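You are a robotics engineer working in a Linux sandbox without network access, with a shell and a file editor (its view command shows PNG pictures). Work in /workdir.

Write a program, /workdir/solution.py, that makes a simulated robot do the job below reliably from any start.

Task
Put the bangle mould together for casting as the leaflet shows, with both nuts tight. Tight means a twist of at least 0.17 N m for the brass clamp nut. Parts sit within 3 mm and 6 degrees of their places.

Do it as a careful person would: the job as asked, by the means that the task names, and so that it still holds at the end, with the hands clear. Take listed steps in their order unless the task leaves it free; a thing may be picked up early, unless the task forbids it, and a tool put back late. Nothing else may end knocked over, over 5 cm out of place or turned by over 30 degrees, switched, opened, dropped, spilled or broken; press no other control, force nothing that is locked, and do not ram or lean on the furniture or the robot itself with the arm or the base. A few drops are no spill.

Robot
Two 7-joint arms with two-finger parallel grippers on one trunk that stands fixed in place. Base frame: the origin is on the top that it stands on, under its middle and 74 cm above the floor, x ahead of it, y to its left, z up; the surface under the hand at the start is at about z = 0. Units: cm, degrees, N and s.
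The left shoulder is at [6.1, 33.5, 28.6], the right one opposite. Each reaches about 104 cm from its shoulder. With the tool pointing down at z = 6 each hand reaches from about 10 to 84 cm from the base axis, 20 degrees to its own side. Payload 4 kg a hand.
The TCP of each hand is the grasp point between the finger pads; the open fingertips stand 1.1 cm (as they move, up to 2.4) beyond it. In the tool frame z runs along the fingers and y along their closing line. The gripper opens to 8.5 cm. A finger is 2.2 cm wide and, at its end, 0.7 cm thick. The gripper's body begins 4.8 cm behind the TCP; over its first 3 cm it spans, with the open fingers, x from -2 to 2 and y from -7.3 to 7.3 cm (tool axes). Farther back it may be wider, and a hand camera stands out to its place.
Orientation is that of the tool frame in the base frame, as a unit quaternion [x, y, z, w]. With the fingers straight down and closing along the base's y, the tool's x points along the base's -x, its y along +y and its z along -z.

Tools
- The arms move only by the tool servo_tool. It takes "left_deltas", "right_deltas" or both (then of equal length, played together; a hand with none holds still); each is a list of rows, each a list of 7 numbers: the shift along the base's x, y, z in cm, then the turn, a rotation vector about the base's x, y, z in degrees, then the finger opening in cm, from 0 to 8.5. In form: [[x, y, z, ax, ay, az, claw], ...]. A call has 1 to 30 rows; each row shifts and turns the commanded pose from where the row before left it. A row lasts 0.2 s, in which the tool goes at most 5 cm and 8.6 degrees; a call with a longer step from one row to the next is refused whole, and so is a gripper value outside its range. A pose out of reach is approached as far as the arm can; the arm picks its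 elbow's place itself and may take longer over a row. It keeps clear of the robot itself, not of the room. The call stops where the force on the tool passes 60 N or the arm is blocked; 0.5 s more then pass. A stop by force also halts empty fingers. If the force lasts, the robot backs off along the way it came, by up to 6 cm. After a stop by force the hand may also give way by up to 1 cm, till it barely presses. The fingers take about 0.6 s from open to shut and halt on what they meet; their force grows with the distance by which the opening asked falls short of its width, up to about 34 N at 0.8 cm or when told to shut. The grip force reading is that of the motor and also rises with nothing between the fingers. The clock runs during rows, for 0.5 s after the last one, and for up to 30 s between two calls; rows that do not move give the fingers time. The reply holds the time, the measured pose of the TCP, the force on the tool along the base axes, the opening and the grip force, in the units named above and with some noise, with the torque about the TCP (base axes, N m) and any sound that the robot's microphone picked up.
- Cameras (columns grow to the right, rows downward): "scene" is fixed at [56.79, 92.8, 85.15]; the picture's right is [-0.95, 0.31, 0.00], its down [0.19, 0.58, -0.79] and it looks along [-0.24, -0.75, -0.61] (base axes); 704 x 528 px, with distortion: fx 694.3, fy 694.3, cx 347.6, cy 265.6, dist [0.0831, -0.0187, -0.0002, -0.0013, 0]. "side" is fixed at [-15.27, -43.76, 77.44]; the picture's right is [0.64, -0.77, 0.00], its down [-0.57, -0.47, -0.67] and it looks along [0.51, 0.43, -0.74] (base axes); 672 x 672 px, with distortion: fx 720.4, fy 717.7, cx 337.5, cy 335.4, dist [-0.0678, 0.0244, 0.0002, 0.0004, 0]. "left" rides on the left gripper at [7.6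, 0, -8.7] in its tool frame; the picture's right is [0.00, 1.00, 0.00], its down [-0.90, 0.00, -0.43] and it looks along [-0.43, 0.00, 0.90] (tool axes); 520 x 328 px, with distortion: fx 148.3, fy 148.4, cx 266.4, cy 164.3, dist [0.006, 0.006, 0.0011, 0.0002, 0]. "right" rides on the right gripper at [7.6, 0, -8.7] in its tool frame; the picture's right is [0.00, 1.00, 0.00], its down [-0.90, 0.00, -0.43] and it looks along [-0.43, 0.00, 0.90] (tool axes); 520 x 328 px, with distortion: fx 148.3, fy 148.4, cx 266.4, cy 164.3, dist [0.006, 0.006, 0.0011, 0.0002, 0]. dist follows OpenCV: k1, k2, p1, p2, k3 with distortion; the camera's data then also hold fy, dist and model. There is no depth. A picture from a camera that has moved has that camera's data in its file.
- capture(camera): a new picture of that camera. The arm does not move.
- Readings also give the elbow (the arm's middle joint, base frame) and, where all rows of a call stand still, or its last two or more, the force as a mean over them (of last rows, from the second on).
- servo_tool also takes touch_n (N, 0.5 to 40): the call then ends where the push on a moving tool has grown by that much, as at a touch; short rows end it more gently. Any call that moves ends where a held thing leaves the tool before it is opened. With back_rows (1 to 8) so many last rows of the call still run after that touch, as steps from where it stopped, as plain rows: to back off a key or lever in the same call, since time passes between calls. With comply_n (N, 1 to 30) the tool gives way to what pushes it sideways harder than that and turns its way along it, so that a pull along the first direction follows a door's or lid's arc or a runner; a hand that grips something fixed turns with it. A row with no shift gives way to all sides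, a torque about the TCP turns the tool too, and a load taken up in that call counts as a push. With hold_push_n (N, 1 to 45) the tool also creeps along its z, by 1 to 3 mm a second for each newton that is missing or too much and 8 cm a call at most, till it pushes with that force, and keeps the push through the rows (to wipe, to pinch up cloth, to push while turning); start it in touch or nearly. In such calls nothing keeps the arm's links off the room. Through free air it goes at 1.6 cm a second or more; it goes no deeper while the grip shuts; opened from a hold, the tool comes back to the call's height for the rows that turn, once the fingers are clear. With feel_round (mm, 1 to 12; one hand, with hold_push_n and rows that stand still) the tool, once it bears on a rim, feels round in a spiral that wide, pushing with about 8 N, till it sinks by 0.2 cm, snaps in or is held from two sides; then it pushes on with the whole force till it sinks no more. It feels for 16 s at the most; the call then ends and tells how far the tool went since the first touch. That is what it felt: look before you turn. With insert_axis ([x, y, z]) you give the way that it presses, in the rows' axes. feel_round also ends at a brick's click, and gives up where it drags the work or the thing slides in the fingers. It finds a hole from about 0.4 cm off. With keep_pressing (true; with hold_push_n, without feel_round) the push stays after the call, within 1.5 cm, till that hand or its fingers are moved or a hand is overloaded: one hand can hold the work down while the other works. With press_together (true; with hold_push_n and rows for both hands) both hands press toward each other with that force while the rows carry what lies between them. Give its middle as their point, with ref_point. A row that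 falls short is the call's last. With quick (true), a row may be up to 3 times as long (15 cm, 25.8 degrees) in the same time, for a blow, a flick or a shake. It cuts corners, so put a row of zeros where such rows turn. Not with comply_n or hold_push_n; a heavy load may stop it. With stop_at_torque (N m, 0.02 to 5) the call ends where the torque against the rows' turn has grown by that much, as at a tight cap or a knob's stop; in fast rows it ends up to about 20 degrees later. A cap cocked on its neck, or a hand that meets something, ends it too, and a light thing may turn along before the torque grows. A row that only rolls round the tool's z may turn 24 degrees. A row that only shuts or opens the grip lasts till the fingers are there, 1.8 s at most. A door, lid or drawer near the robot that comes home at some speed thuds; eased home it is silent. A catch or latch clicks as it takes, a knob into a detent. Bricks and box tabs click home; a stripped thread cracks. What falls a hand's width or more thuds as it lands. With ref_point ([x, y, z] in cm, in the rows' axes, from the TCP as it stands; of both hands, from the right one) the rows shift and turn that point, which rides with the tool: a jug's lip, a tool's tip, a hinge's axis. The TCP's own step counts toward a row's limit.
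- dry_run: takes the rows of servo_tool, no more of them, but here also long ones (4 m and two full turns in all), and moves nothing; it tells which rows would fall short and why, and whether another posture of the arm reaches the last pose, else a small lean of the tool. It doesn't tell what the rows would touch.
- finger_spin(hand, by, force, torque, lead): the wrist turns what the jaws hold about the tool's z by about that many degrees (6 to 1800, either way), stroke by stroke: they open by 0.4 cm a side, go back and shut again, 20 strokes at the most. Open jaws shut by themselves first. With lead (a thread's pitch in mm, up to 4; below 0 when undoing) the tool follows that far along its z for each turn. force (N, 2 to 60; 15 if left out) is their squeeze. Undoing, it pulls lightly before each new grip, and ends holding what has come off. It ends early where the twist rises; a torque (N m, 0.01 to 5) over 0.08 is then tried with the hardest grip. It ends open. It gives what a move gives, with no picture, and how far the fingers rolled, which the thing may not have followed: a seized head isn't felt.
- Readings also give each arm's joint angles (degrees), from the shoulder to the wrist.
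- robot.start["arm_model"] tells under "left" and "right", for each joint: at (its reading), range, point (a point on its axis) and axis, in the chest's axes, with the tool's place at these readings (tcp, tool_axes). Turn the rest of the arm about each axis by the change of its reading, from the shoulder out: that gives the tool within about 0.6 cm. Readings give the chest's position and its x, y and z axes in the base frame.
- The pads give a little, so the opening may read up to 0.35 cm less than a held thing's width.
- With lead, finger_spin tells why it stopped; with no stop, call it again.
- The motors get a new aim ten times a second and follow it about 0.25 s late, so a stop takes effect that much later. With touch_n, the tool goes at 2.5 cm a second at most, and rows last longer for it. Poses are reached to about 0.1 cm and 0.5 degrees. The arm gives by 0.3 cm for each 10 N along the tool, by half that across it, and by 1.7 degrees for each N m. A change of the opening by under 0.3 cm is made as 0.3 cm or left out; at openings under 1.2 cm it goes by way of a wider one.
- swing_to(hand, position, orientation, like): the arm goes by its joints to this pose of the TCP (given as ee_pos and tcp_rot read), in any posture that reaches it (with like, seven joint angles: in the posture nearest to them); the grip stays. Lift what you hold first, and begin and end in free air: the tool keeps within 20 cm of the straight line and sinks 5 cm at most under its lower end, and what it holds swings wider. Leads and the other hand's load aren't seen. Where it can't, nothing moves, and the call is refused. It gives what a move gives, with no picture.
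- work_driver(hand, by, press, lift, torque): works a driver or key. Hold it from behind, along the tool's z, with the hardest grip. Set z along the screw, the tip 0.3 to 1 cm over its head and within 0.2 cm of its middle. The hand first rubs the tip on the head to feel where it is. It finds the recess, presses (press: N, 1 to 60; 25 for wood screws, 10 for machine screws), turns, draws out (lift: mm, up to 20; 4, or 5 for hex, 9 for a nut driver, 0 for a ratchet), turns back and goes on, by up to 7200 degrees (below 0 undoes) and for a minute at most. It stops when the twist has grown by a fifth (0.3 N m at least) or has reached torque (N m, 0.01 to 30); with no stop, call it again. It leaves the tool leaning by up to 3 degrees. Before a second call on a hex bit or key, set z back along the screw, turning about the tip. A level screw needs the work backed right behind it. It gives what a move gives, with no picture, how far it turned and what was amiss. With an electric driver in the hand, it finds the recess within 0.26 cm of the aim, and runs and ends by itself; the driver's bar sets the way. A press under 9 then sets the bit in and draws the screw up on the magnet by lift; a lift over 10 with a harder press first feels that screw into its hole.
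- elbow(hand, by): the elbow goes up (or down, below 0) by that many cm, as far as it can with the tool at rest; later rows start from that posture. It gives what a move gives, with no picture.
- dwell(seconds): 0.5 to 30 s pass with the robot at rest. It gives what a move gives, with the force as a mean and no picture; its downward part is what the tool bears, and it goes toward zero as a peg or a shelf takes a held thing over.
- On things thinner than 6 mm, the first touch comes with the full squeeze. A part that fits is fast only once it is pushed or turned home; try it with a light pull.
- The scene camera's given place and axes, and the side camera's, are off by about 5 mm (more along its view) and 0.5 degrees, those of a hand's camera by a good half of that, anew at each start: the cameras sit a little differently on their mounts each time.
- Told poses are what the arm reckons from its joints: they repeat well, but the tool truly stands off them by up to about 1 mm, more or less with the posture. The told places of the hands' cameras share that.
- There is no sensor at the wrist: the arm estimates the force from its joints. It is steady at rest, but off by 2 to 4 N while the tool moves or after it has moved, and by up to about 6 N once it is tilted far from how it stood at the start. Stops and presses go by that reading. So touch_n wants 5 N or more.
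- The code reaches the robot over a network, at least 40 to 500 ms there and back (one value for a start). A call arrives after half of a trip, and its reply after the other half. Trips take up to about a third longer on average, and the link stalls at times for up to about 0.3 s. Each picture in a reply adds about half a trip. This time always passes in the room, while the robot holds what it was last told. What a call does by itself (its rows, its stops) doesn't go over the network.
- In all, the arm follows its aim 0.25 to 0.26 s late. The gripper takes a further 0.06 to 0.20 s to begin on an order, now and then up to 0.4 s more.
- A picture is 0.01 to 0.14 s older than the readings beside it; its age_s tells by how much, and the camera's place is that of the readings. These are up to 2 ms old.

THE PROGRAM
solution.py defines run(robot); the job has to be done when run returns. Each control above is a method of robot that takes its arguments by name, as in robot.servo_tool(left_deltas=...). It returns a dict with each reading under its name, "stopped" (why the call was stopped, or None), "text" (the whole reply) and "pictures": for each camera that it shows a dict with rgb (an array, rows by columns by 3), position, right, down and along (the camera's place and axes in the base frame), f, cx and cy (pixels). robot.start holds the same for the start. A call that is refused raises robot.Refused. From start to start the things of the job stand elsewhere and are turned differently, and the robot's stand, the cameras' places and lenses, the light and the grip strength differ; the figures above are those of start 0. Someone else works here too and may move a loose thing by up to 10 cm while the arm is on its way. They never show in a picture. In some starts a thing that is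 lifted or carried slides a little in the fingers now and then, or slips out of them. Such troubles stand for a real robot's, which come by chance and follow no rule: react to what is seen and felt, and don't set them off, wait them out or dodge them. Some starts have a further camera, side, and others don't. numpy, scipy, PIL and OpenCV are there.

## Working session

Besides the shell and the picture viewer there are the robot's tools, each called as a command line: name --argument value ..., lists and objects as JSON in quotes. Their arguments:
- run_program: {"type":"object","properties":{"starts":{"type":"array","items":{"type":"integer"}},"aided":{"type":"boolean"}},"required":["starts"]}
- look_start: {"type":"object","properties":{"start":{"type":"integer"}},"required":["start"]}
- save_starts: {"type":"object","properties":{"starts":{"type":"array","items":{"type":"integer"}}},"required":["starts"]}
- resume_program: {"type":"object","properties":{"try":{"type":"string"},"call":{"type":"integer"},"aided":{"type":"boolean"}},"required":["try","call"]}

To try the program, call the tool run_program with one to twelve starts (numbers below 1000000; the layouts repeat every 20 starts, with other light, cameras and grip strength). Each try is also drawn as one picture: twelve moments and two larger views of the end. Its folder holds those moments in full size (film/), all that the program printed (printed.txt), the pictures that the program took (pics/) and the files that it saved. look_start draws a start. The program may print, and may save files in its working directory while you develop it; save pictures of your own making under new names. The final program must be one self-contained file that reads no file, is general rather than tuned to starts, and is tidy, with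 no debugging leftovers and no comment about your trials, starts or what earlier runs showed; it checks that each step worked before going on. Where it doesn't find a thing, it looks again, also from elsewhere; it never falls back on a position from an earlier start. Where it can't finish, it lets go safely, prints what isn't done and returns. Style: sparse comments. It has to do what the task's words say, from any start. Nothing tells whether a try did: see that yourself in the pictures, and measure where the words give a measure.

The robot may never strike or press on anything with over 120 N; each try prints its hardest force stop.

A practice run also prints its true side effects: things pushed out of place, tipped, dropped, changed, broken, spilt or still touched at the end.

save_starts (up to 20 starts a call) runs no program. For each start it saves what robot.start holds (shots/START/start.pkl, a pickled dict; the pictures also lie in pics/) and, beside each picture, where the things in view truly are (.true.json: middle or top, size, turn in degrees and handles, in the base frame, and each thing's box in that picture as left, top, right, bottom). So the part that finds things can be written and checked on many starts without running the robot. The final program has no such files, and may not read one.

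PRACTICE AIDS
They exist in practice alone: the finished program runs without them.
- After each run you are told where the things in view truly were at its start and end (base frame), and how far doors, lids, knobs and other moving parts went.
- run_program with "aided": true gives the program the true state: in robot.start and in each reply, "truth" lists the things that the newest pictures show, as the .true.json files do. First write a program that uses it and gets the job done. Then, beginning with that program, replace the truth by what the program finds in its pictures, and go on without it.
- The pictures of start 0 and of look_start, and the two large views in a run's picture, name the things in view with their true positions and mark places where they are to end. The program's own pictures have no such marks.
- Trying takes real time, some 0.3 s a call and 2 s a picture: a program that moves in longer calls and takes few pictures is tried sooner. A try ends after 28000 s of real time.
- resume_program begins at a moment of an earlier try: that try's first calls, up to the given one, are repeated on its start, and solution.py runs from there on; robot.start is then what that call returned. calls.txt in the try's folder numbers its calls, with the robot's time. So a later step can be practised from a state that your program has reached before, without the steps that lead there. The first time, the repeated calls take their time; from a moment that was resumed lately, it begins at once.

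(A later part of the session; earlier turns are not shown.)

run_program --starts '[214,215,216,217,218,219,220,221,222,223,224,225]'

```text
start 214: the program crashed; ended at 12123 s after 10160 calls; force stops 0; side effects: bm cone is still touched; picture: runs/055_start214/film.png
truly, at the start (base frame, cm): mould base plate middle [31.1, 2.7, 2.5], turned 126.0 degrees; mould core middle [27.6, 32.2, 3.2], turned 96.0 degrees; pink half shell middle [38.7, 31.7, 1.5], turned -86.0 degrees; pink half shell middle [32.9, 22.1, 1.5], turned -61.0 degrees; blue mould plate middle [39.8, -20.0, 1.6], turned -90.0 degrees; orange pouring cone middle [41.9, -32.4, 1.1], turned -126.0 degrees; green vent tube middle [36.9, -12.2, 2.5], turned -13.0 degrees; brass clamp nut middle [26.7, -28.9, 1.8], turned -142.0 degrees; brass clamp nut middle [28.5, -34.3, 1.3], turned -172.0 degrees; leaflet middle [59.9, -4.9, 13.3], turned -92.0 degrees; grey felt tray middle [35.1, 26.2, 0.6], turned -86.0 degrees; black felt tray middle [35.8, -20.0, 0.9], turned -90.0 degrees
truly, at the end (base frame, cm): mould base plate middle [31.1, 2.7, 2.5], turned 125.0 degrees; mould core middle [31.1, 2.7, 3.9], turned 50.0 degrees; pink half shell middle [32.8, 0.2, 2.2], turned -55.0 degrees; pink half shell middle [29.4, 5.0, 2.2], turned 125.0 degrees; blue mould plate middle [31.0, 2.7, 4.3], turned -55.0 degrees; orange pouring cone middle [27.9, -5.0, 18.5], turned -105.0 degrees; green vent tube middle [28.2, 0.7, 5.2], turned -26.0 degrees; brass clamp nut middle [28.2, 6.7, 5.3], turned -57.0 degrees; brass clamp nut middle [33.9, -1.3, 5.3], turned -59.0 degrees; grey felt tray middle [35.1, 26.2, 0.6], turned -86.0 degrees; black felt tray middle [35.8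, -20.0, 0.9], turned -90.0 degrees; leaflet middle [59.9, -4.9, 13.3], turned -92.0 degrees
vel(arm, pose, joints)
           ~~~~~~~~~~~^^^^^^^^^^^^^^^^^^^
  File "solution.py", line 826, in travel
    return self.travel(arm, pose, joints)
           ~~~~~~~~~~~^^^^^^^^^^^^^^^^^^^
  [Previous line repeated 976 more times]
  File "solution.py", line 825, in travel
    arm.back_out()
    ~~~~~~~~~~~~^^
  File "solution.py", line 170, in back_out
    self.go(raised(self.aim, max(0, entry[2] - self.aim[2])), 2.0)
    ~~~~~~~^^^^^^^^^^^^^^^^^^^^^^^^^^^^^^^^^^^^^^^^^^^^^^^^^^^^^^^
  File "solution.py", line 193, in go
    if self.play([[*span[:3] / count, *by, self.claw] for by in turns] + self.still(1), **options):
       ~~~~~~~~~^^^^^^^^^^^^^^^^^^^^^^^^^^^^^^^^^^^^^^^^^^^^^^^^^^^^^^^^^^^^^^^^^^^^^^^^^^^^^^^^^^
  File "solution.py", line 177, in play
    stopped = self.call('servo_tool', **{f'{self.side}_deltas': chunk}, **options)['stopped']
              ~~~~~~~~~^^^^^^^^^^^^^^^^^^^^^^^^^^^^^^^^^^^^^^^^^^^^^^^^^^^^^^^^^^^
  File "solution.py", line 149, in call
    return self.read(getattr(self.robot, control)(**arguments))
                     ~~~~~~~~~~~~~~~~~~~~~~~~~~~~^^^^^^^^^^^^^
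  File "solution.py", line 1802, in call
    o = getattr(self._r, name)(**kw)
    ~~~~~~~~~^^^^^^^^^^^^^^^^^^^^^^^^^^^^^^^^^^^^^^^^^^^^^^^^^^^^^^^^^^^^^^^^^^^^^^^^^^^^^^^^^^^^
    for chunk in iterable:
                 ^^^^^^^^
    yield from _iterencode_dict(o, _current_indent_level)
    yield from chunks
    yield from chunks
    yield from chunks
    yield buf + _floatstr(value)
                ~~~~~~~~~^^^^^^^
RecursionError: maximum recursion depth exceeded

start 215: the program ran to its end; ended at 1059 s after 385 calls; force stops 0; side effects: none; picture: runs/055_start215/film.png
truly, at the start (base frame, cm): mould base plate middle [22.8, -2.7, 2.5], turned -169.0 degrees; mould core middle [18.3, 21.4, 3.2], turned -98.0 degrees; pink half shell middle [28.5, 23.6, 1.5], turned -94.0 degrees; pink half shell middle [27.7, 13.2, 1.5], turned 86.0 degrees; blue mould plate middle [29.2, -24.3, 1.6], turned -91.0 degrees; orange pouring cone middle [21.6, -20.5, 2.6], turned 87.0 degrees; green vent tube middle [30.7, -32.5, 2.5], turned -112.0 degrees; brass clamp nut middle [21.0, -25.4, 1.8], turned 4.0 degrees; brass clamp nut middle [23.2, -39.5, 1.3], turned -9.0 degrees; leaflet middle [50.0, -4.9, 13.3], turned -93.0 degrees; grey felt tray middle [24.1, 18.7, 0.6], turned -94.0 degrees; black felt tray middle [25.2, -24.2, 0.9], turned -91.0 degrees
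truly, at the end (base frame, cm): mould base plate middle [22.7, -2.8, 2.5], turned -169.0 degrees; mould core middle [22.8, -2.7, 3.9], turned -113.0 degrees; pink half shell middle [19.9, -3.3, 2.2], turned -167.0 degrees; pink half shell middle [25.7, -2.1, 2.2], turned 12.0 degrees; blue mould plate middle [22.7, -2.7, 4.3], turned 12.0 degrees; orange pouring cone middle [22.1, 0.6, 5.3], turned 146.0 degrees; green vent tube middle [23.4, -6.2, 5.2], turned 23.0 degrees; brass clamp nut middle [17.9, -3.7, 5.3], turned -69.0 degrees; brass clamp nut middle [27.5, -1.8, 5.3], turned 3.0 degrees; black felt tray middle [25.2, -24.2, 0.9], turned -91.0 degrees; grey felt tray middle [24.1, 18.7, 0.6], turned -94.0 degrees; leaflet middle [50.0, -4.9, 13.3], turned -93.0 degrees
The mould is put together and both nuts are tight.

start 216: the program ran to its end; ended at 1345 s after 475 calls; force stops 0; side effects: none; picture: runs/055_start216/film.png
truly, at the start (base frame, cm): mould base plate middle [33.2, -0.9, 2.5], turned 44.0 degrees; mould core middle [23.2, 14.8, 3.2], turned -46.0 degrees; pink half shell middle [33.1, 25.7, 1.5], turned -170.0 degrees; pink half shell middle [34.6, 15.3, 1.5], turned 88.0 degrees; blue mould plate middle [33.5, -25.4, 1.6], turned 159.0 degrees; orange pouring cone middle [23.7, -16.4, 3.1], turned -94.0 degrees; green vent tube middle [26.2, -38.1, 2.0], turned -112.0 degrees; brass clamp nut middle [21.8, -38.0, 1.3], turned -173.0 degrees; brass clamp nut middle [34.5, -37.8, 1.3], turned -173.0 degrees; leaflet middle [56.8, -0.4, 13.3], turned -88.0 degrees; grey felt tray middle [30.7, 20.6, 0.6], turned -92.0 degrees; black felt tray middle [30.7, -23.4, 0.9], turned -94.0 degrees
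truly, at the end (base frame, cm): mould base plate middle [33.2, -0.9, 2.5], turned 44.0 degrees; mould core middle [33.2, -0.8, 3.9], turned -80.0 degrees; pink half shell middle [31.0, -2.9, 2.2], turned -136.0 degrees; pink half shell middle [35.2, 1.2, 2.2], turned 44.0 degrees; blue mould plate middle [33.2, -0.9, 4.3], turned -136.0 degrees; orange pouring cone middle [35.6, -3.4, 5.3], turned 100.0 degrees; green vent tube middle [30.7, 1.6, 5.2], turned 22.0 degrees; brass clamp nut middle [29.7, -4.3, 5.3], turned -133.0 degrees; brass clamp nut middle [36.7, 2.6, 5.3], turned -98.0 degrees; black felt tray middle [30.7, -23.4, 0.9], turned -94.0 degrees; grey felt tray middle [30.7, 20.6, 0.6], turned -92.0 degrees
The mould is put together and both nuts are tight.

start 217: the program ran to its end; ended at 1129 s after 411 calls; force stops 0; side effects: none; picture: runs/055_start217/film.png
truly, at the start (base frame, cm): mould base plate middle [29.7, 10.3, 2.5], turned -92.0 degrees; mould core middle [23.8, 26.3, 3.2], turned -126.0 degrees; pink half shell middle [34.8, 36.2, 1.5], turned -90.0 degrees; pink half shell middle [34.8, 25.8, 1.5], turned 90.0 degrees; blue mould plate middle [34.5, -13.2, 1.6], turned -85.0 degrees; orange pouring cone middle [26.0, -30.1, 2.1], turned -29.0 degrees; green vent tube middle [30.2, -21.7, 2.5], turned 42.0 degrees; brass clamp nut middle [21.9, -22.9, 1.8], turned 19.0 degrees; brass clamp nut middle [34.8, -22.8, 1.8], turned -121.0 degrees; leaflet middle [55.7, 15.8, 13.3], turned -92.0 degrees; grey felt tray middle [30.8, 31.0, 0.6], turned -90.0 degrees; black felt tray middle [30.5, -13.6, 0.9], turned -85.0 degrees
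truly, at the end (base frame, cm): mould base plate middle [29.7, 10.3, 2.5], turned -91.0 degrees; mould core middle [29.7, 10.3, 3.9], turned -156.0 degrees; pink half shell middle [29.6, 7.3, 2.2], turned -92.0 degrees; pink half shell middle [29.7, 13.2, 2.2], turned 89.0 degrees; blue mould plate middle [29.7, 10.3, 4.3], turned -91.0 degrees; orange pouring cone middle [33.1, 10.2, 5.3], turned -43.0 degrees; green vent tube middle [26.2, 10.4, 5.2], turned -3.0 degrees; brass clamp nut middle [29.8, 15.2, 5.3], turned -133.0 degrees; brass clamp nut middle [29.6, 5.4, 5.3], turned -88.0 degrees; grey felt tray middle [30.8, 31.0, 0.6], turned -90.0 degrees; black felt tray middle [30.5, -13.6, 0.9], turned -86.0 degrees; leaflet middle [55.7, 15.8, 13.3], turned -92.0 degrees
The mould is put together and both nuts are tight.

start 218: the program ran to its end; ended at 1145 s after 387 calls; force stops 0; side effects: none; picture: runs/055_start218/film.png
truly, at the start (base frame, cm): mould base plate middle [21.2, 4.2, 2.5], turned -73.0 degrees; mould core middle [18.5, 22.3, 3.2], turned 38.0 degrees; pink half shell middle [29.8, 31.2, 1.5], turned -90.0 degrees; pink half shell middle [29.8, 20.8, 1.5], turned 90.0 degrees; blue mould plate middle [29.8, -20.0, 1.6], turned -90.0 degrees; orange pouring cone middle [18.3, -13.5, 3.1], turned -90.0 degrees; green vent tube middle [22.1, -21.0, 2.5], turned -146.0 degrees; brass clamp nut middle [18.3, -28.3, 1.8], turned -64.0 degrees; brass clamp nut middle [23.4, -35.0, 1.3], turned -53.0 degrees; leaflet middle [52.0, -1.3, 13.3], turned -94.0 degrees
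truly, at the end (base frame, cm): mould base plate middle [21.1, 4.2, 2.5], turned -74.0 degrees; mould core middle [21.0, 4.2, 3.9], turned 22.0 degrees; pink half shell middle [21.9, 1.3, 2.2], turned -73.0 degrees; pink half shell middle [20.2, 7.0, 2.2], turned 107.0 degrees; blue mould plate middle [21.0, 4.2, 4.3], turned -74.0 degrees; orange pouring cone middle [24.4, 5.2, 5.3], turned -134.0 degrees; green vent tube middle [17.7, 3.3, 5.2], turned -116.0 degrees; brass clamp nut middle [22.5, -0.5, 5.3], turned -6.0 degrees; brass clamp nut middle [19.7, 8.9, 5.3], turned -2.0 degrees; grey felt tray middle [25.8, 26.0, 0.6], turned -90.0 degrees; black felt tray middle [25.8, -20.0, 0.9], turned -90.0 degrees; leaflet middle [52.0, -1.3, 13.3], turned -94.0 degrees
The mould is put together and both nuts are tight.

start 219: the program ran to its end; ended at 1177 s after 391 calls; force stops 0; side effects: none; picture: runs/055_start219/film.png
truly, at the start (base frame, cm): mould base plate middle [22.9, 4.5, 2.5], turned 165.0 degrees; mould core middle [18.1, 25.9, 3.2], turned -89.0 degrees; pink half shell middle [24.7, 33.5, 1.5], turned 92.0 degrees; pink half shell middle [28.5, 20.9, 1.5], turned 91.0 degrees; blue mould plate middle [29.8, -20.0, 1.6], turned -90.0 degrees; orange pouring cone middle [25.4, -29.9, 2.6], turned -26.0 degrees; green vent tube middle [21.7, -19.2, 2.5], turned -110.0 degrees; brass clamp nut middle [21.8, -23.2, 1.8], turned -143.0 degrees; brass clamp nut middle [30.5, -28.9, 1.8], turned 58.0 degrees; leaflet middle [48.8, 6.9, 13.3], turned -89.0 degrees; black felt tray middle [25.8, -20.0, 0.9], turned -90.0 degrees; grey felt tray middle [24.3, 26.0, 0.6], turned -89.0 degrees
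truly, at the end (base frame, cm): mould base plate middle [22.9, 4.6, 2.5], turned 164.0 degrees; mould core middle [22.9, 4.6, 3.9], turned -119.0 degrees; pink half shell middle [25.8, 3.9, 2.2], turned -17.0 degrees; pink half shell middle [20.0, 5.3, 2.2], turned 163.0 degrees; blue mould plate middle [23.0, 4.6, 4.3], turned -15.0 degrees; orange pouring cone middle [23.9, 7.9, 5.3], turned 36.0 degrees; green vent tube middle [22.1, 1.3, 5.2], turned -126.0 degrees; brass clamp nut middle [18.2, 5.9, 5.3], turned 109.0 degrees; brass clamp nut middle [27.6, 3.3, 5.3], turned -12.0 degrees; grey felt tray middle [24.3, 26.0, 0.6], turned -89.0 degrees; black felt tray middle [25.8, -20.0, 0.9], turned -90.0 degrees; leaflet middle [48.8, 6.9, 13.3], turned -89.0 degrees
The mould is put together and both nuts are tight.

start 220: the program ran to its end; ended at 1373 s after 504 calls; force stops 0; side effects: none; picture: runs/055_start220/film.png
truly, at the start (base frame, cm): mould base plate middle [34.7, 2.3, 2.5], turned -111.0 degrees; mould core middle [22.7, 24.3, 3.2], turned 8.0 degrees; pink half shell middle [33.5, 30.0, 1.5], turned 176.0 degrees; pink half shell middle [32.8, 19.4, 1.5], turned 79.0 degrees; blue mould plate middle [34.8, -20.0, 1.6], turned -90.0 degrees; orange pouring cone middle [23.3, -13.5, 3.1], turned -90.0 degrees; green vent tube middle [24.5, -29.0, 2.5], turned 173.0 degrees; brass clamp nut middle [30.2, -32.6, 1.3], turned 23.0 degrees; brass clamp nut middle [29.1, -11.1, 1.8], turned 4.0 degrees; leaflet middle [55.8, 6.5, 13.3], turned -94.0 degrees; black felt tray middle [30.8, -20.0, 0.9], turned -90.0 degrees; grey felt tray middle [29.9, 25.3, 0.6], turned -101.0 degrees
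truly, at the end (base frame, cm): mould base plate middle [34.7, 2.3, 2.5], turned -112.0 degrees; mould core middle [34.7, 2.3, 3.9], turned 132.0 degrees; pink half shell middle [33.6, -0.5, 2.2], turned -112.0 degrees; pink half shell middle [35.7, 5.0, 2.2], turned 68.0 degrees; blue mould plate middle [34.8, 2.4, 4.3], turned -111.0 degrees; orange pouring cone middle [38.0, 1.1, 5.3], turned -150.0 degrees; green vent tube middle [31.5, 3.7, 5.2], turned -52.0 degrees; brass clamp nut middle [32.9, -2.3, 5.3], turned 74.0 degrees; brass clamp nut middle [36.5, 6.8, 5.3], turned 14.0 degrees; grey felt tray middle [29.9, 25.3, 0.6], turned -101.0 degrees; black felt tray middle [30.8, -20.0, 0.9], turned -90.0 degrees; leaflet middle [55.8, 6.5, 13.3], turned -94.0 degrees
The mould is put together and both nuts are tight.

start 221: the program ran to its end; ended at 1232 s after 397 calls; force stops 0; side effects: none; picture: runs/055_start221/film.png
truly, at the start (base frame, cm): mould base plate middle [26.1, -2.9, 2.5], turned 17.0 degrees; mould core middle [22.7, 22.0, 3.2], turned -100.0 degrees; pink half shell middle [33.9, 24.3, 1.5], turned 66.0 degrees; pink half shell middle [31.9, 15.2, 1.5], turned 80.0 degrees; blue mould plate middle [34.8, -25.0, 1.6], turned -90.0 degrees; orange pouring cone middle [25.8, -18.1, 2.6], turned 38.0 degrees; green vent tube middle [31.5, -33.5, 2.5], turned -170.0 degrees; brass clamp nut middle [23.3, -28.2, 1.8], turned -90.0 degrees; brass clamp nut middle [25.1, -37.7, 1.3], turned 28.0 degrees; leaflet middle [56.2, -8.8, 13.3], turned -86.0 degrees; grey felt tray middle [28.9, 21.0, 0.6], turned -100.0 degrees; black felt tray middle [30.8, -25.0, 0.9], turned -90.0 degrees
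truly, at the end (base frame, cm): mould base plate middle [26.0, -2.9, 2.5], turned 17.0 degrees; mould core middle [26.0, -2.9, 3.9], turned -130.0 degrees; pink half shell middle [28.9, -2.1, 2.2], turned 17.0 degrees; pink half shell middle [23.2, -3.7, 2.2], turned -163.0 degrees; blue mould plate middle [26.0, -3.0, 4.3], turned 17.0 degrees; orange pouring cone middle [25.0, 0.4, 5.3], turned 38.0 degrees; green vent tube middle [27.0, -6.2, 5.2], turned -139.0 degrees; brass clamp nut middle [21.3, -4.4, 5.3], turned -116.0 degrees; brass clamp nut middle [30.7, -1.5, 5.3], turned 50.0 degrees; black felt tray middle [30.8, -25.0, 0.9], turned -90.0 degrees; grey felt tray middle [28.9, 21.0, 0.6], turned -100.0 degrees; leaflet middle [56.2, -8.8, 13.3], turned -86.0 degrees
The mould is put together and both nuts are tight.

start 222: the program ran to its end; ended at 1092 s after 382 calls; force stops 0; side effects: none; picture: runs/055_start222/film.png
truly, at the start (base frame, cm): mould base plate middle [28.4, 8.7, 2.5], turned 73.0 degrees; mould core middle [18.6, 27.4, 3.2], turned 94.0 degrees; pink half shell middle [30.9, 35.6, 1.5], turned -179.0 degrees; pink half shell middle [29.5, 25.8, 1.5], turned 92.0 degrees; blue mould plate middle [29.8, -15.0, 1.6], turned -90.0 degrees; orange pouring cone middle [27.6, -23.7, 2.6], turned -178.0 degrees; green vent tube middle [23.6, -29.7, 2.0], turned -131.0 degrees; brass clamp nut middle [17.5, -24.1, 1.8], turned 126.0 degrees; brass clamp nut middle [22.4, -16.6, 1.8], turned 93.0 degrees; leaflet middle [52.3, 7.1, 13.3], turned -90.0 degrees; grey felt tray middle [25.3, 30.8, 0.6], turned -88.0 degrees; black felt tray middle [25.8, -15.0, 0.9], turned -90.0 degrees
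truly, at the end (base frame, cm): mould base plate middle [28.4, 8.7, 2.5], turned 73.0 degrees; mould core middle [28.4, 8.7, 3.9], turned 79.0 degrees; pink half shell middle [29.3, 11.5, 2.2], turned 72.0 degrees; pink half shell middle [27.5, 5.9, 2.2], turned -107.0 degrees; blue mould plate middle [28.4, 8.6, 4.3], turned -107.0 degrees; orange pouring cone middle [31.7, 7.6, 5.3], turned 138.0 degrees; green vent tube middle [25.2, 9.7, 5.2], turned -116.0 degrees; brass clamp nut middle [29.9, 13.4, 5.3], turned 121.0 degrees; brass clamp nut middle [27.0, 4.0, 5.3], turned 104.0 degrees; grey felt tray middle [25.3, 30.8, 0.6], turned -88.0 degrees; black felt tray middle [25.8, -15.0, 0.9], turned -90.0 degrees; leaflet middle [52.3, 7.1, 13.3], turned -90.0 degrees
The mould is put together and both nuts are tight.

start 223: the program ran to its end; ended at 1072 s after 389 calls; force stops 0; side effects: none; picture: runs/055_start223/film.png
truly, at the start (base frame, cm): mould base plate middle [36.5, -2.2, 2.5], turned 134.0 degrees; mould core middle [28.2, 19.7, 3.2], turned -85.0 degrees; pink half shell middle [38.6, 25.0, 1.5], turned 101.0 degrees; pink half shell middle [38.8, 15.4, 1.5], turned 95.0 degrees; blue mould plate middle [39.8, -25.0, 1.6], turned -90.0 degrees; orange pouring cone middle [31.7, -17.2, 2.6], turned 81.0 degrees; green vent tube middle [32.4, -22.0, 1.1], turned -89.0 degrees; brass clamp nut middle [32.6, -38.0, 1.3], turned -70.0 degrees; brass clamp nut middle [27.8, -31.1, 1.8], turned -89.0 degrees; leaflet middle [61.6, -3.9, 13.3], turned -86.0 degrees; grey felt tray middle [34.4, 20.2, 0.6], turned -85.0 degrees; black felt tray middle [35.8, -25.0, 0.9], turned -90.0 degrees
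truly, at the end (base frame, cm): mould base plate middle [36.5, -2.2, 2.5], turned 135.0 degrees; mould core middle [36.5, -2.2, 3.9], turned -100.0 degrees; pink half shell middle [34.4, -0.2, 2.2], turned 134.0 degrees; pink half shell middle [38.7, -4.3, 2.2], turned -45.0 degrees; blue mould plate middle [36.5, -2.1, 4.3], turned -45.0 degrees; orange pouring cone middle [39.0, 0.4, 5.3], turned 171.0 degrees; green vent tube middle [34.1, -4.5, 5.2], turned 38.0 degrees; brass clamp nut middle [40.0, -5.6, 5.3], turned -87.0 degrees; brass clamp nut middle [33.1, 1.3, 5.3], turned 13.0 degrees; black felt tray middle [35.8, -25.0, 0.9], turned -90.0 degrees; grey felt tray middle [34.4, 20.2, 0.6], turned -85.0 degrees
The mould is put together and both nuts are tight.

start 224: the program ran to its end; ended at 1103 s after 381 calls; force stops 0; side effects: none; picture: runs/055_start224/film.png
truly, at the start (base frame, cm): mould base plate middle [31.7, 2.6, 2.5], turned -13.0 degrees; mould core middle [24.0, 18.4, 3.2], turned -37.0 degrees; pink half shell middle [34.6, 30.9, 1.5], turned -87.0 degrees; pink half shell middle [35.1, 20.6, 1.5], turned 93.0 degrees; blue mould plate middle [35.6, -17.8, 1.6], turned -85.0 degrees; orange pouring cone middle [24.9, -22.5, 1.6], turned 17.0 degrees; green vent tube middle [21.5, -34.0, 2.0], turned -166.0 degrees; brass clamp nut middle [34.6, -33.2, 1.3], turned -25.0 degrees; brass clamp nut middle [29.6, -32.3, 1.3], turned -16.0 degrees; leaflet middle [56.3, 6.6, 13.3], turned -90.0 degrees; black felt tray middle [31.6, -18.1, 0.9], turned -85.0 degrees; grey felt tray middle [30.8, 25.6, 0.6], turned -87.0 degrees
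truly, at the end (base frame, cm): mould base plate middle [31.7, 2.6, 2.5], turned -13.0 degrees; mould core middle [31.7, 2.6, 3.9], turned -37.0 degrees; pink half shell middle [28.9, 3.1, 2.2], turned 166.0 degrees; pink half shell middle [34.6, 2.0, 2.2], turned -14.0 degrees; blue mould plate middle [31.7, 2.6, 4.3], turned 167.0 degrees; orange pouring cone middle [31.0, -0.8, 5.3], turned 66.0 degrees; green vent tube middle [32.5, 6.0, 5.2], turned -90.0 degrees; brass clamp nut middle [26.9, 3.7, 5.3], turned -88.0 degrees; brass clamp nut middle [36.5, 1.5, 5.3], turned -57.0 degrees; grey felt tray middle [30.8, 25.6, 0.6], turned -87.0 degrees; black felt tray middle [31.6, -18.1, 0.9], turned -85.0 degrees; leaflet middle [56.3, 6.6, 13.3], turned -90.0 degrees
The mould is put together and both nuts are tight.

start 225: the program ran to its end; ended at 1026 s after 387 calls; force stops 0; side effects: none; picture: runs/055_start225/film.png
truly, at the start (base frame, cm): mould base plate middle [24.9, 7.3, 2.5], turned -123.0 degrees; mould core middle [18.5, 28.3, 3.2], turned 2.0 degrees; pink half shell middle [28.9, 35.6, 1.5], turned -84.0 degrees; pink half shell middle [30.0, 25.3, 1.5], turned 96.0 degrees; blue mould plate middle [29.8, -15.0, 1.6], turned -90.0 degrees; orange pouring cone middle [25.2, -29.7, 2.1], turned 40.0 degrees; green vent tube middle [28.5, -6.6, 2.5], turned 84.0 degrees; brass clamp nut middle [16.3, -5.8, 1.8], turned 48.0 degrees; brass clamp nut middle [30.9, -28.5, 1.3], turned 40.0 degrees; leaflet middle [51.6, 15.0, 13.3], turned -90.0 degrees; black felt tray middle [25.8, -15.0, 0.9], turned -90.0 degrees; grey felt tray middle [25.5, 30.0, 0.6], turned -84.0 degrees
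truly, at the end (base frame, cm): mould base plate middle [24.9, 7.4, 2.5], turned -122.0 degrees; mould core middle [24.9, 7.4, 3.9], turned -43.0 degrees; pink half shell middle [23.3, 4.9, 2.2], turned -124.0 degrees; pink half shell middle [26.4, 9.9, 2.2], turned 57.0 degrees; blue mould plate middle [24.9, 7.5, 4.3], turned 57.0 degrees; orange pouring cone middle [22.0, 9.3, 5.3], turned 25.0 degrees; green vent tube middle [27.7, 5.6, 5.2], turned 69.0 degrees; brass clamp nut middle [27.5, 11.5, 5.3], turned 105.0 degrees; brass clamp nut middle [22.3, 3.2, 5.3], turned 109.0 degrees; grey felt tray middle [25.5, 30.0, 0.6], turned -84.0 degrees; black felt tray middle [25.8, -15.0, 0.9], turned -90.0 degrees; leaflet middle [51.6, 15.0, 13.3], turned -90.0 degrees
The mould is put together and both nuts are tight.
```

```bash
cd /workdir; n=$(grep -n "BACK OUT" runs/055_start214/debug.txt | head -1 | cut -d: -f1); sed -n "$((n-24)),$((n+16))p" runs/055_start214/debug.txt | grep -v capture | cut -c1-250; head -$n runs/055_start214/debug.txt | grep "PICK pour\|TROUBLE"; grep -m4 -i "refus" runs/055_start214/calls.txt runs/055_start214/printed.txt | cut -c1-300; sed -n '372,392p' runs/055_start214/calls.txt | cut -c1-200
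```

```text
  #348 1072.8 servo_tool r  [39.93, -41.4, 7.78] F [-0.4, -0.9, 1.2] T [0.24, 0.11, -0.09] w 8.53 0.0 J [-33, 52, -26, 89, 12, 78, 158]
  #350 1075.7 servo_tool r  [40.6, -24.76, 7.79] F [-0.2, -2.8, -0.6] T [0.38, 0.25, -0.35] w 8.53 0.1 J [-17, 51, -29, 93, 4, 71, 143]
  #352 1078.1 servo_tool r  [43.65, -33.24, 7.77] F [0.0, -0.3, 1.0] T [0.01, 0.1, -0.05] w 8.53 0.0 J [-24, 54, -28, 85, 8, 78, 151]
   locate pouring cone [ 42.03 -32.43   1.06] t76 y-25.0 r0.92 m0.78 c0.93; [ 42.03 -32.43   1.07] t76 y-25.0 r0.85 m0.78 c0.94;
  #354 1084.6 servo_tool r  [43.73, -33.23, 7.76] F [-0.3, -0.9, 1.1] T [0.07, 0.09, -0.03] w 4.28 0.0 J [-24, 54, -28, 84, 8, 78, 151]
  #355 1085.8 servo_tool r  [43.73, -33.23, 7.77] F [-0.1, -1.2, 1.1] T [0.12, 0.11, -0.06] w 4.28 0.1 J [-24, 54, -28, 84, 8, 78, 151]
  #356 1088.4 servo_tool r {'touch_n': 7} [43.72, -33.25, 3.94] F [0.5, -0.6, 4.4] T [0.08, -0.01, -0.12] w 4.28 0.1 J [-23, 58, -26, 85, 9, 74, 151]
  #357 1090.1 servo_tool r {'touch_n': 7} [43.77, -33.27, 3.63] F [-0.2, -1.2, 2.6] T [0.15, 0.0, -0.19] w 4.28 0.1 J [-23, 58, -26, 85, 9, 74, 151] stopped in row 4 (right hand): the force on the tool changed by as much as was asked; the commanded p
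  #358 1091.3 servo_tool r  [43.76, -33.26, 3.74] F [0.0, -1.6, 2.0] T [0.21, 0.07, -0.24] w 4.28 0.0 J [-23, 58, -26, 85, 9, 74, 151]
  #359 1092.9 servo_tool r  [43.77, -33.26, 3.74] F [0.1, -1.6, 2.1] T [0.22, 0.06, -0.24] w 3.0 19.2 J [-23, 58, -26, 85, 9, 74, 151]
   in hand [-0.14  0.    0.21] 0.0 0.88  [0.88 0.9 ]
  #361 1095.1 servo_tool r  [43.78, -33.23, 6.23] F [-1.0, -2.7, -1.6] T [0.41, 0.16, -0.3] w 3.0 18.3 J [-23, 55, -27, 85, 8, 77, 151]
   in hand [ 0.02  0.   -0.03] 0.0 0.84  [0.84 0.84]
   shift 5.9 [ 39.75 -17.51   3.99  90.   -48.89   0.  ]
   route 1.2 z16
  #363 1101.5 servo_tool r  [43.8, -33.25, 16.03] F [0.2, -1.6, -0.5] T [0.3, 0.15, -0.21] w 3.0 19.5 J [-24, 47, -30, 81, 6, 88, 150]
   route 1.3 z22 1.3 z10
  #364 1104.5 servo_tool r  [43.73, -33.22, 10.96] F [0.2, -1.4, 1.8] T [0.11, 0.0, -0.23] w 3.0 18.8 J [-24, 51, -29, 84, 7, 82, 150]
  #365 1108.8 swing_to r {'position': [28.0, -5.0, 22.0]} [28.01, -4.98, 22.01] F [1.1, -2.2, -0.7] T [0.39, 0.26, 0.0] w 3.0 19.0 J [50, 12, -1, 110, 0, 58, 128]
BACK OUT right [28. -5. 22.  0.  0.  0.]
  #366 1110.5 servo_tool r  [28.01, -5.03, 25.0] F [0.1, 0.1, -0.8] T [0.1, 0.18, 0.02] w 3.0 19.2 J [50, 10, -2, 106, 0, 64, 128]
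  #367 1111.7 servo_tool r  [28.0, -5.03, 24.97] F [0.1, 0.1, -0.7] T [0.11, 0.19, 0.02] w 3.0 19.0 J [50, 10, -2, 106, 0, 64, 128]
   route 1.3 z10
   route 1.3 z22 1.3 z10
  #368 1114.3 swing_to r {'position': [28.0, -5.0, 22.0]} [28.01, -5.01, 21.99] F [-0.7, -0.7, 1.7] T [0.15, -0.01, 0.0] w 3.0 18.8 J [50, 13, -2, 110, 0, 58, 128]
BACK OUT right [28. -5. 22.  0.  0.  0.]
  #369 1116.0 servo_tool r  [28.0, -4.99, 25.04] F [0.3, -1.1, -0.2] T [0.26, 0.12, 0.07] w 3.0 19.0 J [49, 10, -2, 106, 0, 64, 128]
  #370 1117.3 servo_tool r  [28.0, -5.0, 24.99] F [0.3, -1.1, -0.3] T [0.25, 0.12, 0.07] w 3.0 18.9 J [49, 10, -2, 106, 0, 64, 128]
   route 1.3 z10
   route 1.3 z22 1.3 z10
  #371 1120.1 swing_to r {'position': [28.0, -5.0, 22.0]} [28.0, -4.99, 21.97] F [-1.0, -1.0, 1.5] T [0.26, 0.02, 0.0] w 3.0 19.5 J [49, 13, -3, 110, 1, 58, 128]
BACK OUT right [28. -5. 22.  0.  0.  0.]
  #372 1121.9 servo_tool r  [28.0, -5.0, 24.99] F [-0.3, -0.2, -0.5] T [0.08, 0.01, 0.07] w 3.0 18.7 J [49, 10, -3, 106, 0, 64, 128]
  #373 1123.1 servo_tool r  [28.0, -5.0, 24.97] F [-0.4, -0.4, -0.5] T [0.11, 0.0, 0.07] w 3.0 19.3 J [49, 10, -3, 106, 0, 64, 128]
   route 1.3 z10
   route 1.3 z22 1.3 z10
PICK pouring cone right [ 43.67 -33.23   2.8  -24.79 -35.     0.  ] [-22.24  58.59 -25.    85.14   8.79  72.83 152.25]  
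372 1121.9 s servo_tool
373 1123.1 s servo_tool
374 1125.9 s swing_to
375 1127.7 s servo_tool
376 1128.9 s servo_tool
377 1131.7 s swing_to
378 1133.5 s servo_tool
379 1134.8 s servo_tool
380 1137.6 s swing_to
381 1139.4 s servo_tool
382 1140.7 s servo_tool
383 1143.2 s swing_to
384 1144.9 s servo_tool
385 1146.2 s servo_tool
386 1148.9 s swing_to
387 1150.6 s servo_tool
388 1151.8 s servo_tool
389 1154.3 s swing_to
390 1156.0 s servo_tool
391 1157.2 s servo_tool
392 1160.0 s swing_to
```

```bash
cd /workdir; wc -l src/*; grep -n "back_out\|entry" src/*.py; cat w/build.sh
```

```text
  225 src/a_motion.py
  247 src/b_vision.py
  207 src/c_parts.py
  191 src/d_plan.py
  246 src/e_find.py
  671 src/f_job.py
 1787 total
src/a_motion.py:93:        self.claw, self.load, self.entry = 8.5, None, None
src/a_motion.py:165:        self.aim = self.entry = np.array(pose, float)
src/a_motion.py:167:    def back_out(self):
src/a_motion.py:169:        entry, self.entry = raised(self.entry, 3 * bool(self.load)), None
src/a_motion.py:170:        self.go(raised(self.aim, max(0, entry[2] - self.aim[2])), 2.0)
src/a_motion.py:171:        self.go(entry, 2.0)
src/d_plan.py:144:        if arm.entry is not None:
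src/d_plan.py:145:            note('BACK OUT', arm.side, arm.entry)
src/d_plan.py:146:            arm.back_out()
src/f_job.py:14:    """Where a part belongs on another. Its foot engages at the height entry, and is let go short of its place."""
src/f_job.py:16:    def __init__(self, on, at, turned, entry, short=0.0):
src/f_job.py:17:        self.on, self.at, self.turned, self.entry, self.short = on, np.array(at, float), turned, entry, short
src/f_job.py:396:        arm.go(load.over(seat.p * [1, 1, 0] + (seat.entry + 0.8) * UP, yaw), 1.0)
src/f_job.py:398:        centre, shift, twist, tries, ledge = np.zeros(3), np.zeros(3), 0.0, 0, seat.entry
src/f_job.py:415:            threaded = ledge < seat.entry - 0.5
#!/bin/bash
# build.sh [extra files...]  : development build
cat src/a_motion.py src/b_vision.py src/c_parts.py src/d_plan.py src/e_find.py src/f_job.py "$@" w/dbg.py > solution.py
python -m py_compile solution.py
```

```bash
cd /workdir; cat src/a_motion.py
```

```text
"""Put the bangle mould together: core, half shells, plate, both nuts tight, vent tube and pouring cone."""
import contextlib
import copy
import functools
import itertools

import cv2
import numpy as np
from scipy.ndimage import gaussian_filter1d
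from scipy.spatial.transform import Rotation as Rot

UP = np.array([0.0, 0.0, 1.0])


class Trouble(Exception):
    """A step did not work out."""


class Refusal(Trouble):
    """A move could not be made, and no harm is done."""


# ---------------------------------------------------------------- geometry

def wrap(angle):
    return (angle + 180.0) % 360.0 - 180.0


def unit(v):
    return v / np.maximum(np.linalg.norm(v, axis=-1, keepdims=True), 1e-9)


def heading(angle):
    return np.array([np.cos(np.radians(angle)), np.sin(np.radians(angle)), 0.0])


def bearing(v):
    return np.degrees(np.arctan2(v[1], v[0]))


def turn(vector):
    return Rot.from_rotvec(np.radians(vector)).as_matrix()


def frame(yaw, lean=0.0, roll=0.0):
    """Tool axes: fingers down, camera looking along yaw, closing line tilted by roll, tips swung ahead by lean."""
    angles = np.stack(np.broadcast_arrays(yaw, roll, lean), -1) * [1, 1, -1]
    return Rot.from_euler('ZXY', angles, degrees=True).as_matrix() * [-1, 1, -1]


def pose_at(place, yaw, lean=0.0, roll=0.0):
    """A tool pose (x, y, z, yaw, lean, roll), or rows of them."""
    angles = np.stack(np.broadcast_arrays(yaw, lean, roll), -1)
    return np.concatenate(np.broadcast_arrays(np.asarray(place, float), angles), -1)


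def offset(pose, by):
    return pose + pose_at(by, 0)


def raised(pose, by):
    return offset(pose, by * UP)


def tip_reach(opening):
    """How far the fingertips stand beyond the TCP."""
    return np.sqrt(5.72 ** 2 - (opening / 2 - 0.55) ** 2) - 3.26


def strain(joints):
    """How awkward rows of joint angles are; inf past the safe limits or with the wrist turned over."""
    used = abs(joints) / [150, 110, 165, 142, 150, 112, 162]
    straight = np.maximum(0, 1 - abs(joints[:, 5]) / 25)
    cost = (used ** 8).sum(1) + abs(joints[:, 2]) / 25 + abs(joints[:, 4]) / 90 * (1 + 4 * straight)
    over = (joints[:, 5] < 0) & (abs(joints[:, 4]) > 70)
    return np.where((used.max(1) > 1) | (joints[:, 3] < 30) | over, np.inf, cost)


# ---------------------------------------------------------------- arms

class Arm:
    """One arm: its readings, its kinematics and its moves."""

    def __init__(self, robot, side, blocked):
        self.robot, self.side, self.blocked = robot, side, blocked
        self.sign = 1 if side == 'left' else -1
        model, chest = robot.start['arm_model'][side], np.array(robot.start['chest position'])
        self.zero, self.limits = np.array(model['at']), np.array(model['range'])[:, 1]
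        self.points, self.axes = np.array(model['point']) + chest, unit(np.array(model['axis']))
        self.tcp = np.array(model['tcp']) + chest
        self.tool = Rot.from_matrix(np.array(model['tool_axes']).T).as_matrix()
        self.shoulder = self.points[0] * [1, 1, 0]
        self.claw, self.load, self.entry = 8.5, None, None
        self.mount, self.calibrated = np.zeros(6), False
        self.read(robot.start)
        self.aim = self.pose

    def read(self, reply):
        def get(name):
            return np.array(reply[f'{self.side}_{name}'], float)
        self.p, self.R = get('ee_pos'), Rot.from_quat(get('tcp_rot')).as_matrix()
        self.opening, self.squeeze = float(get('gripper_width')), float(get('grip_force'))
        self.joints = get('joint angles')
        yaw, roll, back = Rot.from_matrix(self.R * [-1, 1, -1]).as_euler('ZXY', degrees=True)
        self.pose = pose_at(self.p, yaw, -back, roll)
        return reply

    def chain(self, joints):
        """TCP, tool axes, joint points and joint axes for rows of joint angles."""
        R, t = np.tile(np.eye(3), (len(joints), 1, 1)), np.zeros((len(joints), 3))
        points, axes = [], []
        for point, axis, change in zip(self.points, self.axes, (joints - self.zero).T):
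            points.append(R @ point + t)
            axes.append(R @ axis)
            R = R @ turn(change[:, None] * axis)
            t = points[-1] - R @ point
        return R @ self.tcp + t, R @ self.tool, np.stack(points, 1), np.stack(axes, 1)

    def advance(self, joints, poses, free=1.0):
        """One least-motion step of the joints toward the poses, as the arm itself takes it."""
        p, R, points, axes = self.chain(joints)
        wanted = frame(*poses[:, 3:].T)
        error = np.c_[poses[:, :3] - p, 30 * Rot.from_matrix(wanted @ R.transpose(0, 2, 1)).as_rotvec()]
        J = np.concatenate([np.cross(axes, p[:, None] - points), 30 * axes], 2) * np.reshape(free, (-1, 1))
        step = np.degrees(J @ np.linalg.solve(J.transpose(0, 2, 1) @ J + np.eye(6), error[..., None]))[..., 0]
        return joints + step / np.maximum(1, abs(step).max(1, keepdims=True) / 25)

    def reach(self, poses, joints):
        """Joint angles for the poses, near the given ones and with the same swivel of the elbow."""
        poses = np.atleast_2d(poses)
        joints = np.broadcast_to(joints, (len(poses), 7))
        for _ in range(16):
            joints = self.advance(joints, poses, [1, 1, 0, 1, 1, 1, 1])
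        p, R = self.chain(joints)[:2]
        miss = abs(p - poses[:, :3]).max(1) + 30 * abs(R - frame(*poses[:, 3:].T)).max((1, 2))
        return np.where(miss[:, None] < 0.3, joints, 180.0)

    def postures(self, poses):
        """Six postures for each pose: three swivels of the elbow and the wrist either way round."""
        poses = np.repeat(poses, 3, 0)
        toward = bearing((poses[:, :3] - 31 * frame(*poses[:, 3:].T)[:, :, 2] - self.shoulder).T)
        joints = np.tile([[0.0, 20, swivel, 115, 0, 45, 0] for swivel in (0, 25, -25)], (len(poses) // 3, 1))
        joints[:, 0], joints[:, 6] = -self.sign * toward, 180 - self.sign * (poses[:, 3] - toward)
        joints = self.reach(poses, joints)
        return wrap(np.stack([joints, joints * [1, 1, 1, 1, 1, -1, 1] + [0, 0, 0, 0, 180, 0, 180]], 1)).reshape(-1, 7)

    def call(self, control, **arguments):
        try:
            return self.read(getattr(self.robot, control)(**arguments))
        except self.robot.Refused as refusal:
            raise Refusal(f'the {self.side} arm refused: {refusal}') from None

    def halt(self, why):
        self.aim = self.pose
        if 'blocked' in why:
            self.blocked.append((self.pose, 12))
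        raise Trouble(f'the {self.side} arm: {why}')

    def swing(self, pose, joints):
        orientation = Rot.from_matrix(frame(*pose[3:])).as_quat().tolist()
        stopped = self.call('swing_to', hand=self.side, position=pose[:3].tolist(), orientation=orientation,
                            like=joints.tolist())['stopped']
        if stopped or np.linalg.norm(self.p - pose[:3]) > 1:
            self.halt(stopped or 'fell short')
        self.aim = self.entry = np.array(pose, float)

    def back_out(self):
        """Go back to where the last swing ended, with room for a load."""
        entry, self.entry = raised(self.entry, 3 * bool(self.load)), None
        self.go(raised(self.aim, max(0, entry[2] - self.aim[2])), 2.0)
        self.go(entry, 2.0)

    def play(self, rows, **options):
        """Run the rows; tells whether they ended at a touch."""
        for first in range(0, len(rows), 30):
            chunk = np.array(rows[first:first + 30], float).tolist()
            stopped = self.call('servo_tool', **{f'{self.side}_deltas': chunk}, **options)['stopped']
            if stopped and (not options or 'measured' in stopped):
                self.halt(stopped)
            if stopped:
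                return True
        return False

    def still(self, count):
        return [[0, 0, 0, 0, 0, 0, self.claw]] * count

    def go(self, pose, step=3.5, **options):
        """Go straight from the commanded pose to this one; tells whether that ended at a touch."""
        span = np.r_[pose[:3] - self.aim[:3], wrap(pose[3:] - self.aim[3:])]
        count = int(max(np.linalg.norm(span[:3]) / step, np.linalg.norm(span[3:]) / 7)) + 1
        frames = frame(*np.linspace(self.aim[3:], self.aim[3:] + span[3:], count + 1).T)
        turns = Rot.from_matrix(frames[1:] @ frames[:-1].transpose(0, 2, 1)).as_rotvec(degrees=True)
        if self.play([[*span[:3] / count, *by, self.claw] for by in turns] + self.still(1), **options):
            self.aim = self.aim + span * ((self.p - self.aim[:3]) @ span[:3]) / max(span[:3] @ span[:3], 1e-6)
            return True
        if np.linalg.norm(self.p - pose[:3]) > 0.8:
            self.halt('fell short')
        self.aim = np.array(pose, float)
        return False

    def spin(self, by, torque, pitch):
        """Turn what stands between the jaws; gives why that ended early, if so, and how far the fingers rolled."""
        reply = self.call('finger_spin', hand=self.side, by=by, force=60, torque=torque, lead=10 * pitch)
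        self.aim = self.pose
        return reply['stopped'] or '', abs(reply.get('fingers rolled', 0))

    def unwind(self, yaw, joints):
        """Roll the upright tool back to a yaw, the way round that takes the wrist back to these joint angles."""
        wound = 1.2 * self.sign * (self.joints[6] - joints[6])
        by = wound + wrap(yaw - self.aim[3] - wound)
        count = int(abs(by) / 15) + 1
        self.play([[0, 0, 0, 0, 0, by / count, self.claw]] * count)
        self.aim = np.r_[self.aim[:3], yaw, self.aim[4:]]

    def lower(self, pose, step):
        """Go down to the pose, or till something bears the tool; gives the height left to go."""
        touched, left = self.go(pose, step, touch_n=7), self.p[2] - pose[2]
        return max(0.01, left) if touched or left > 0.2 else 0.0

    def grip(self, opening):
        self.claw = float(np.clip(opening, 0, 8.5))
        self.play(self.still(3))

    def holds(self, width):
        return self.squeeze > 6 and -0.4 < self.opening - width < 0.6
```

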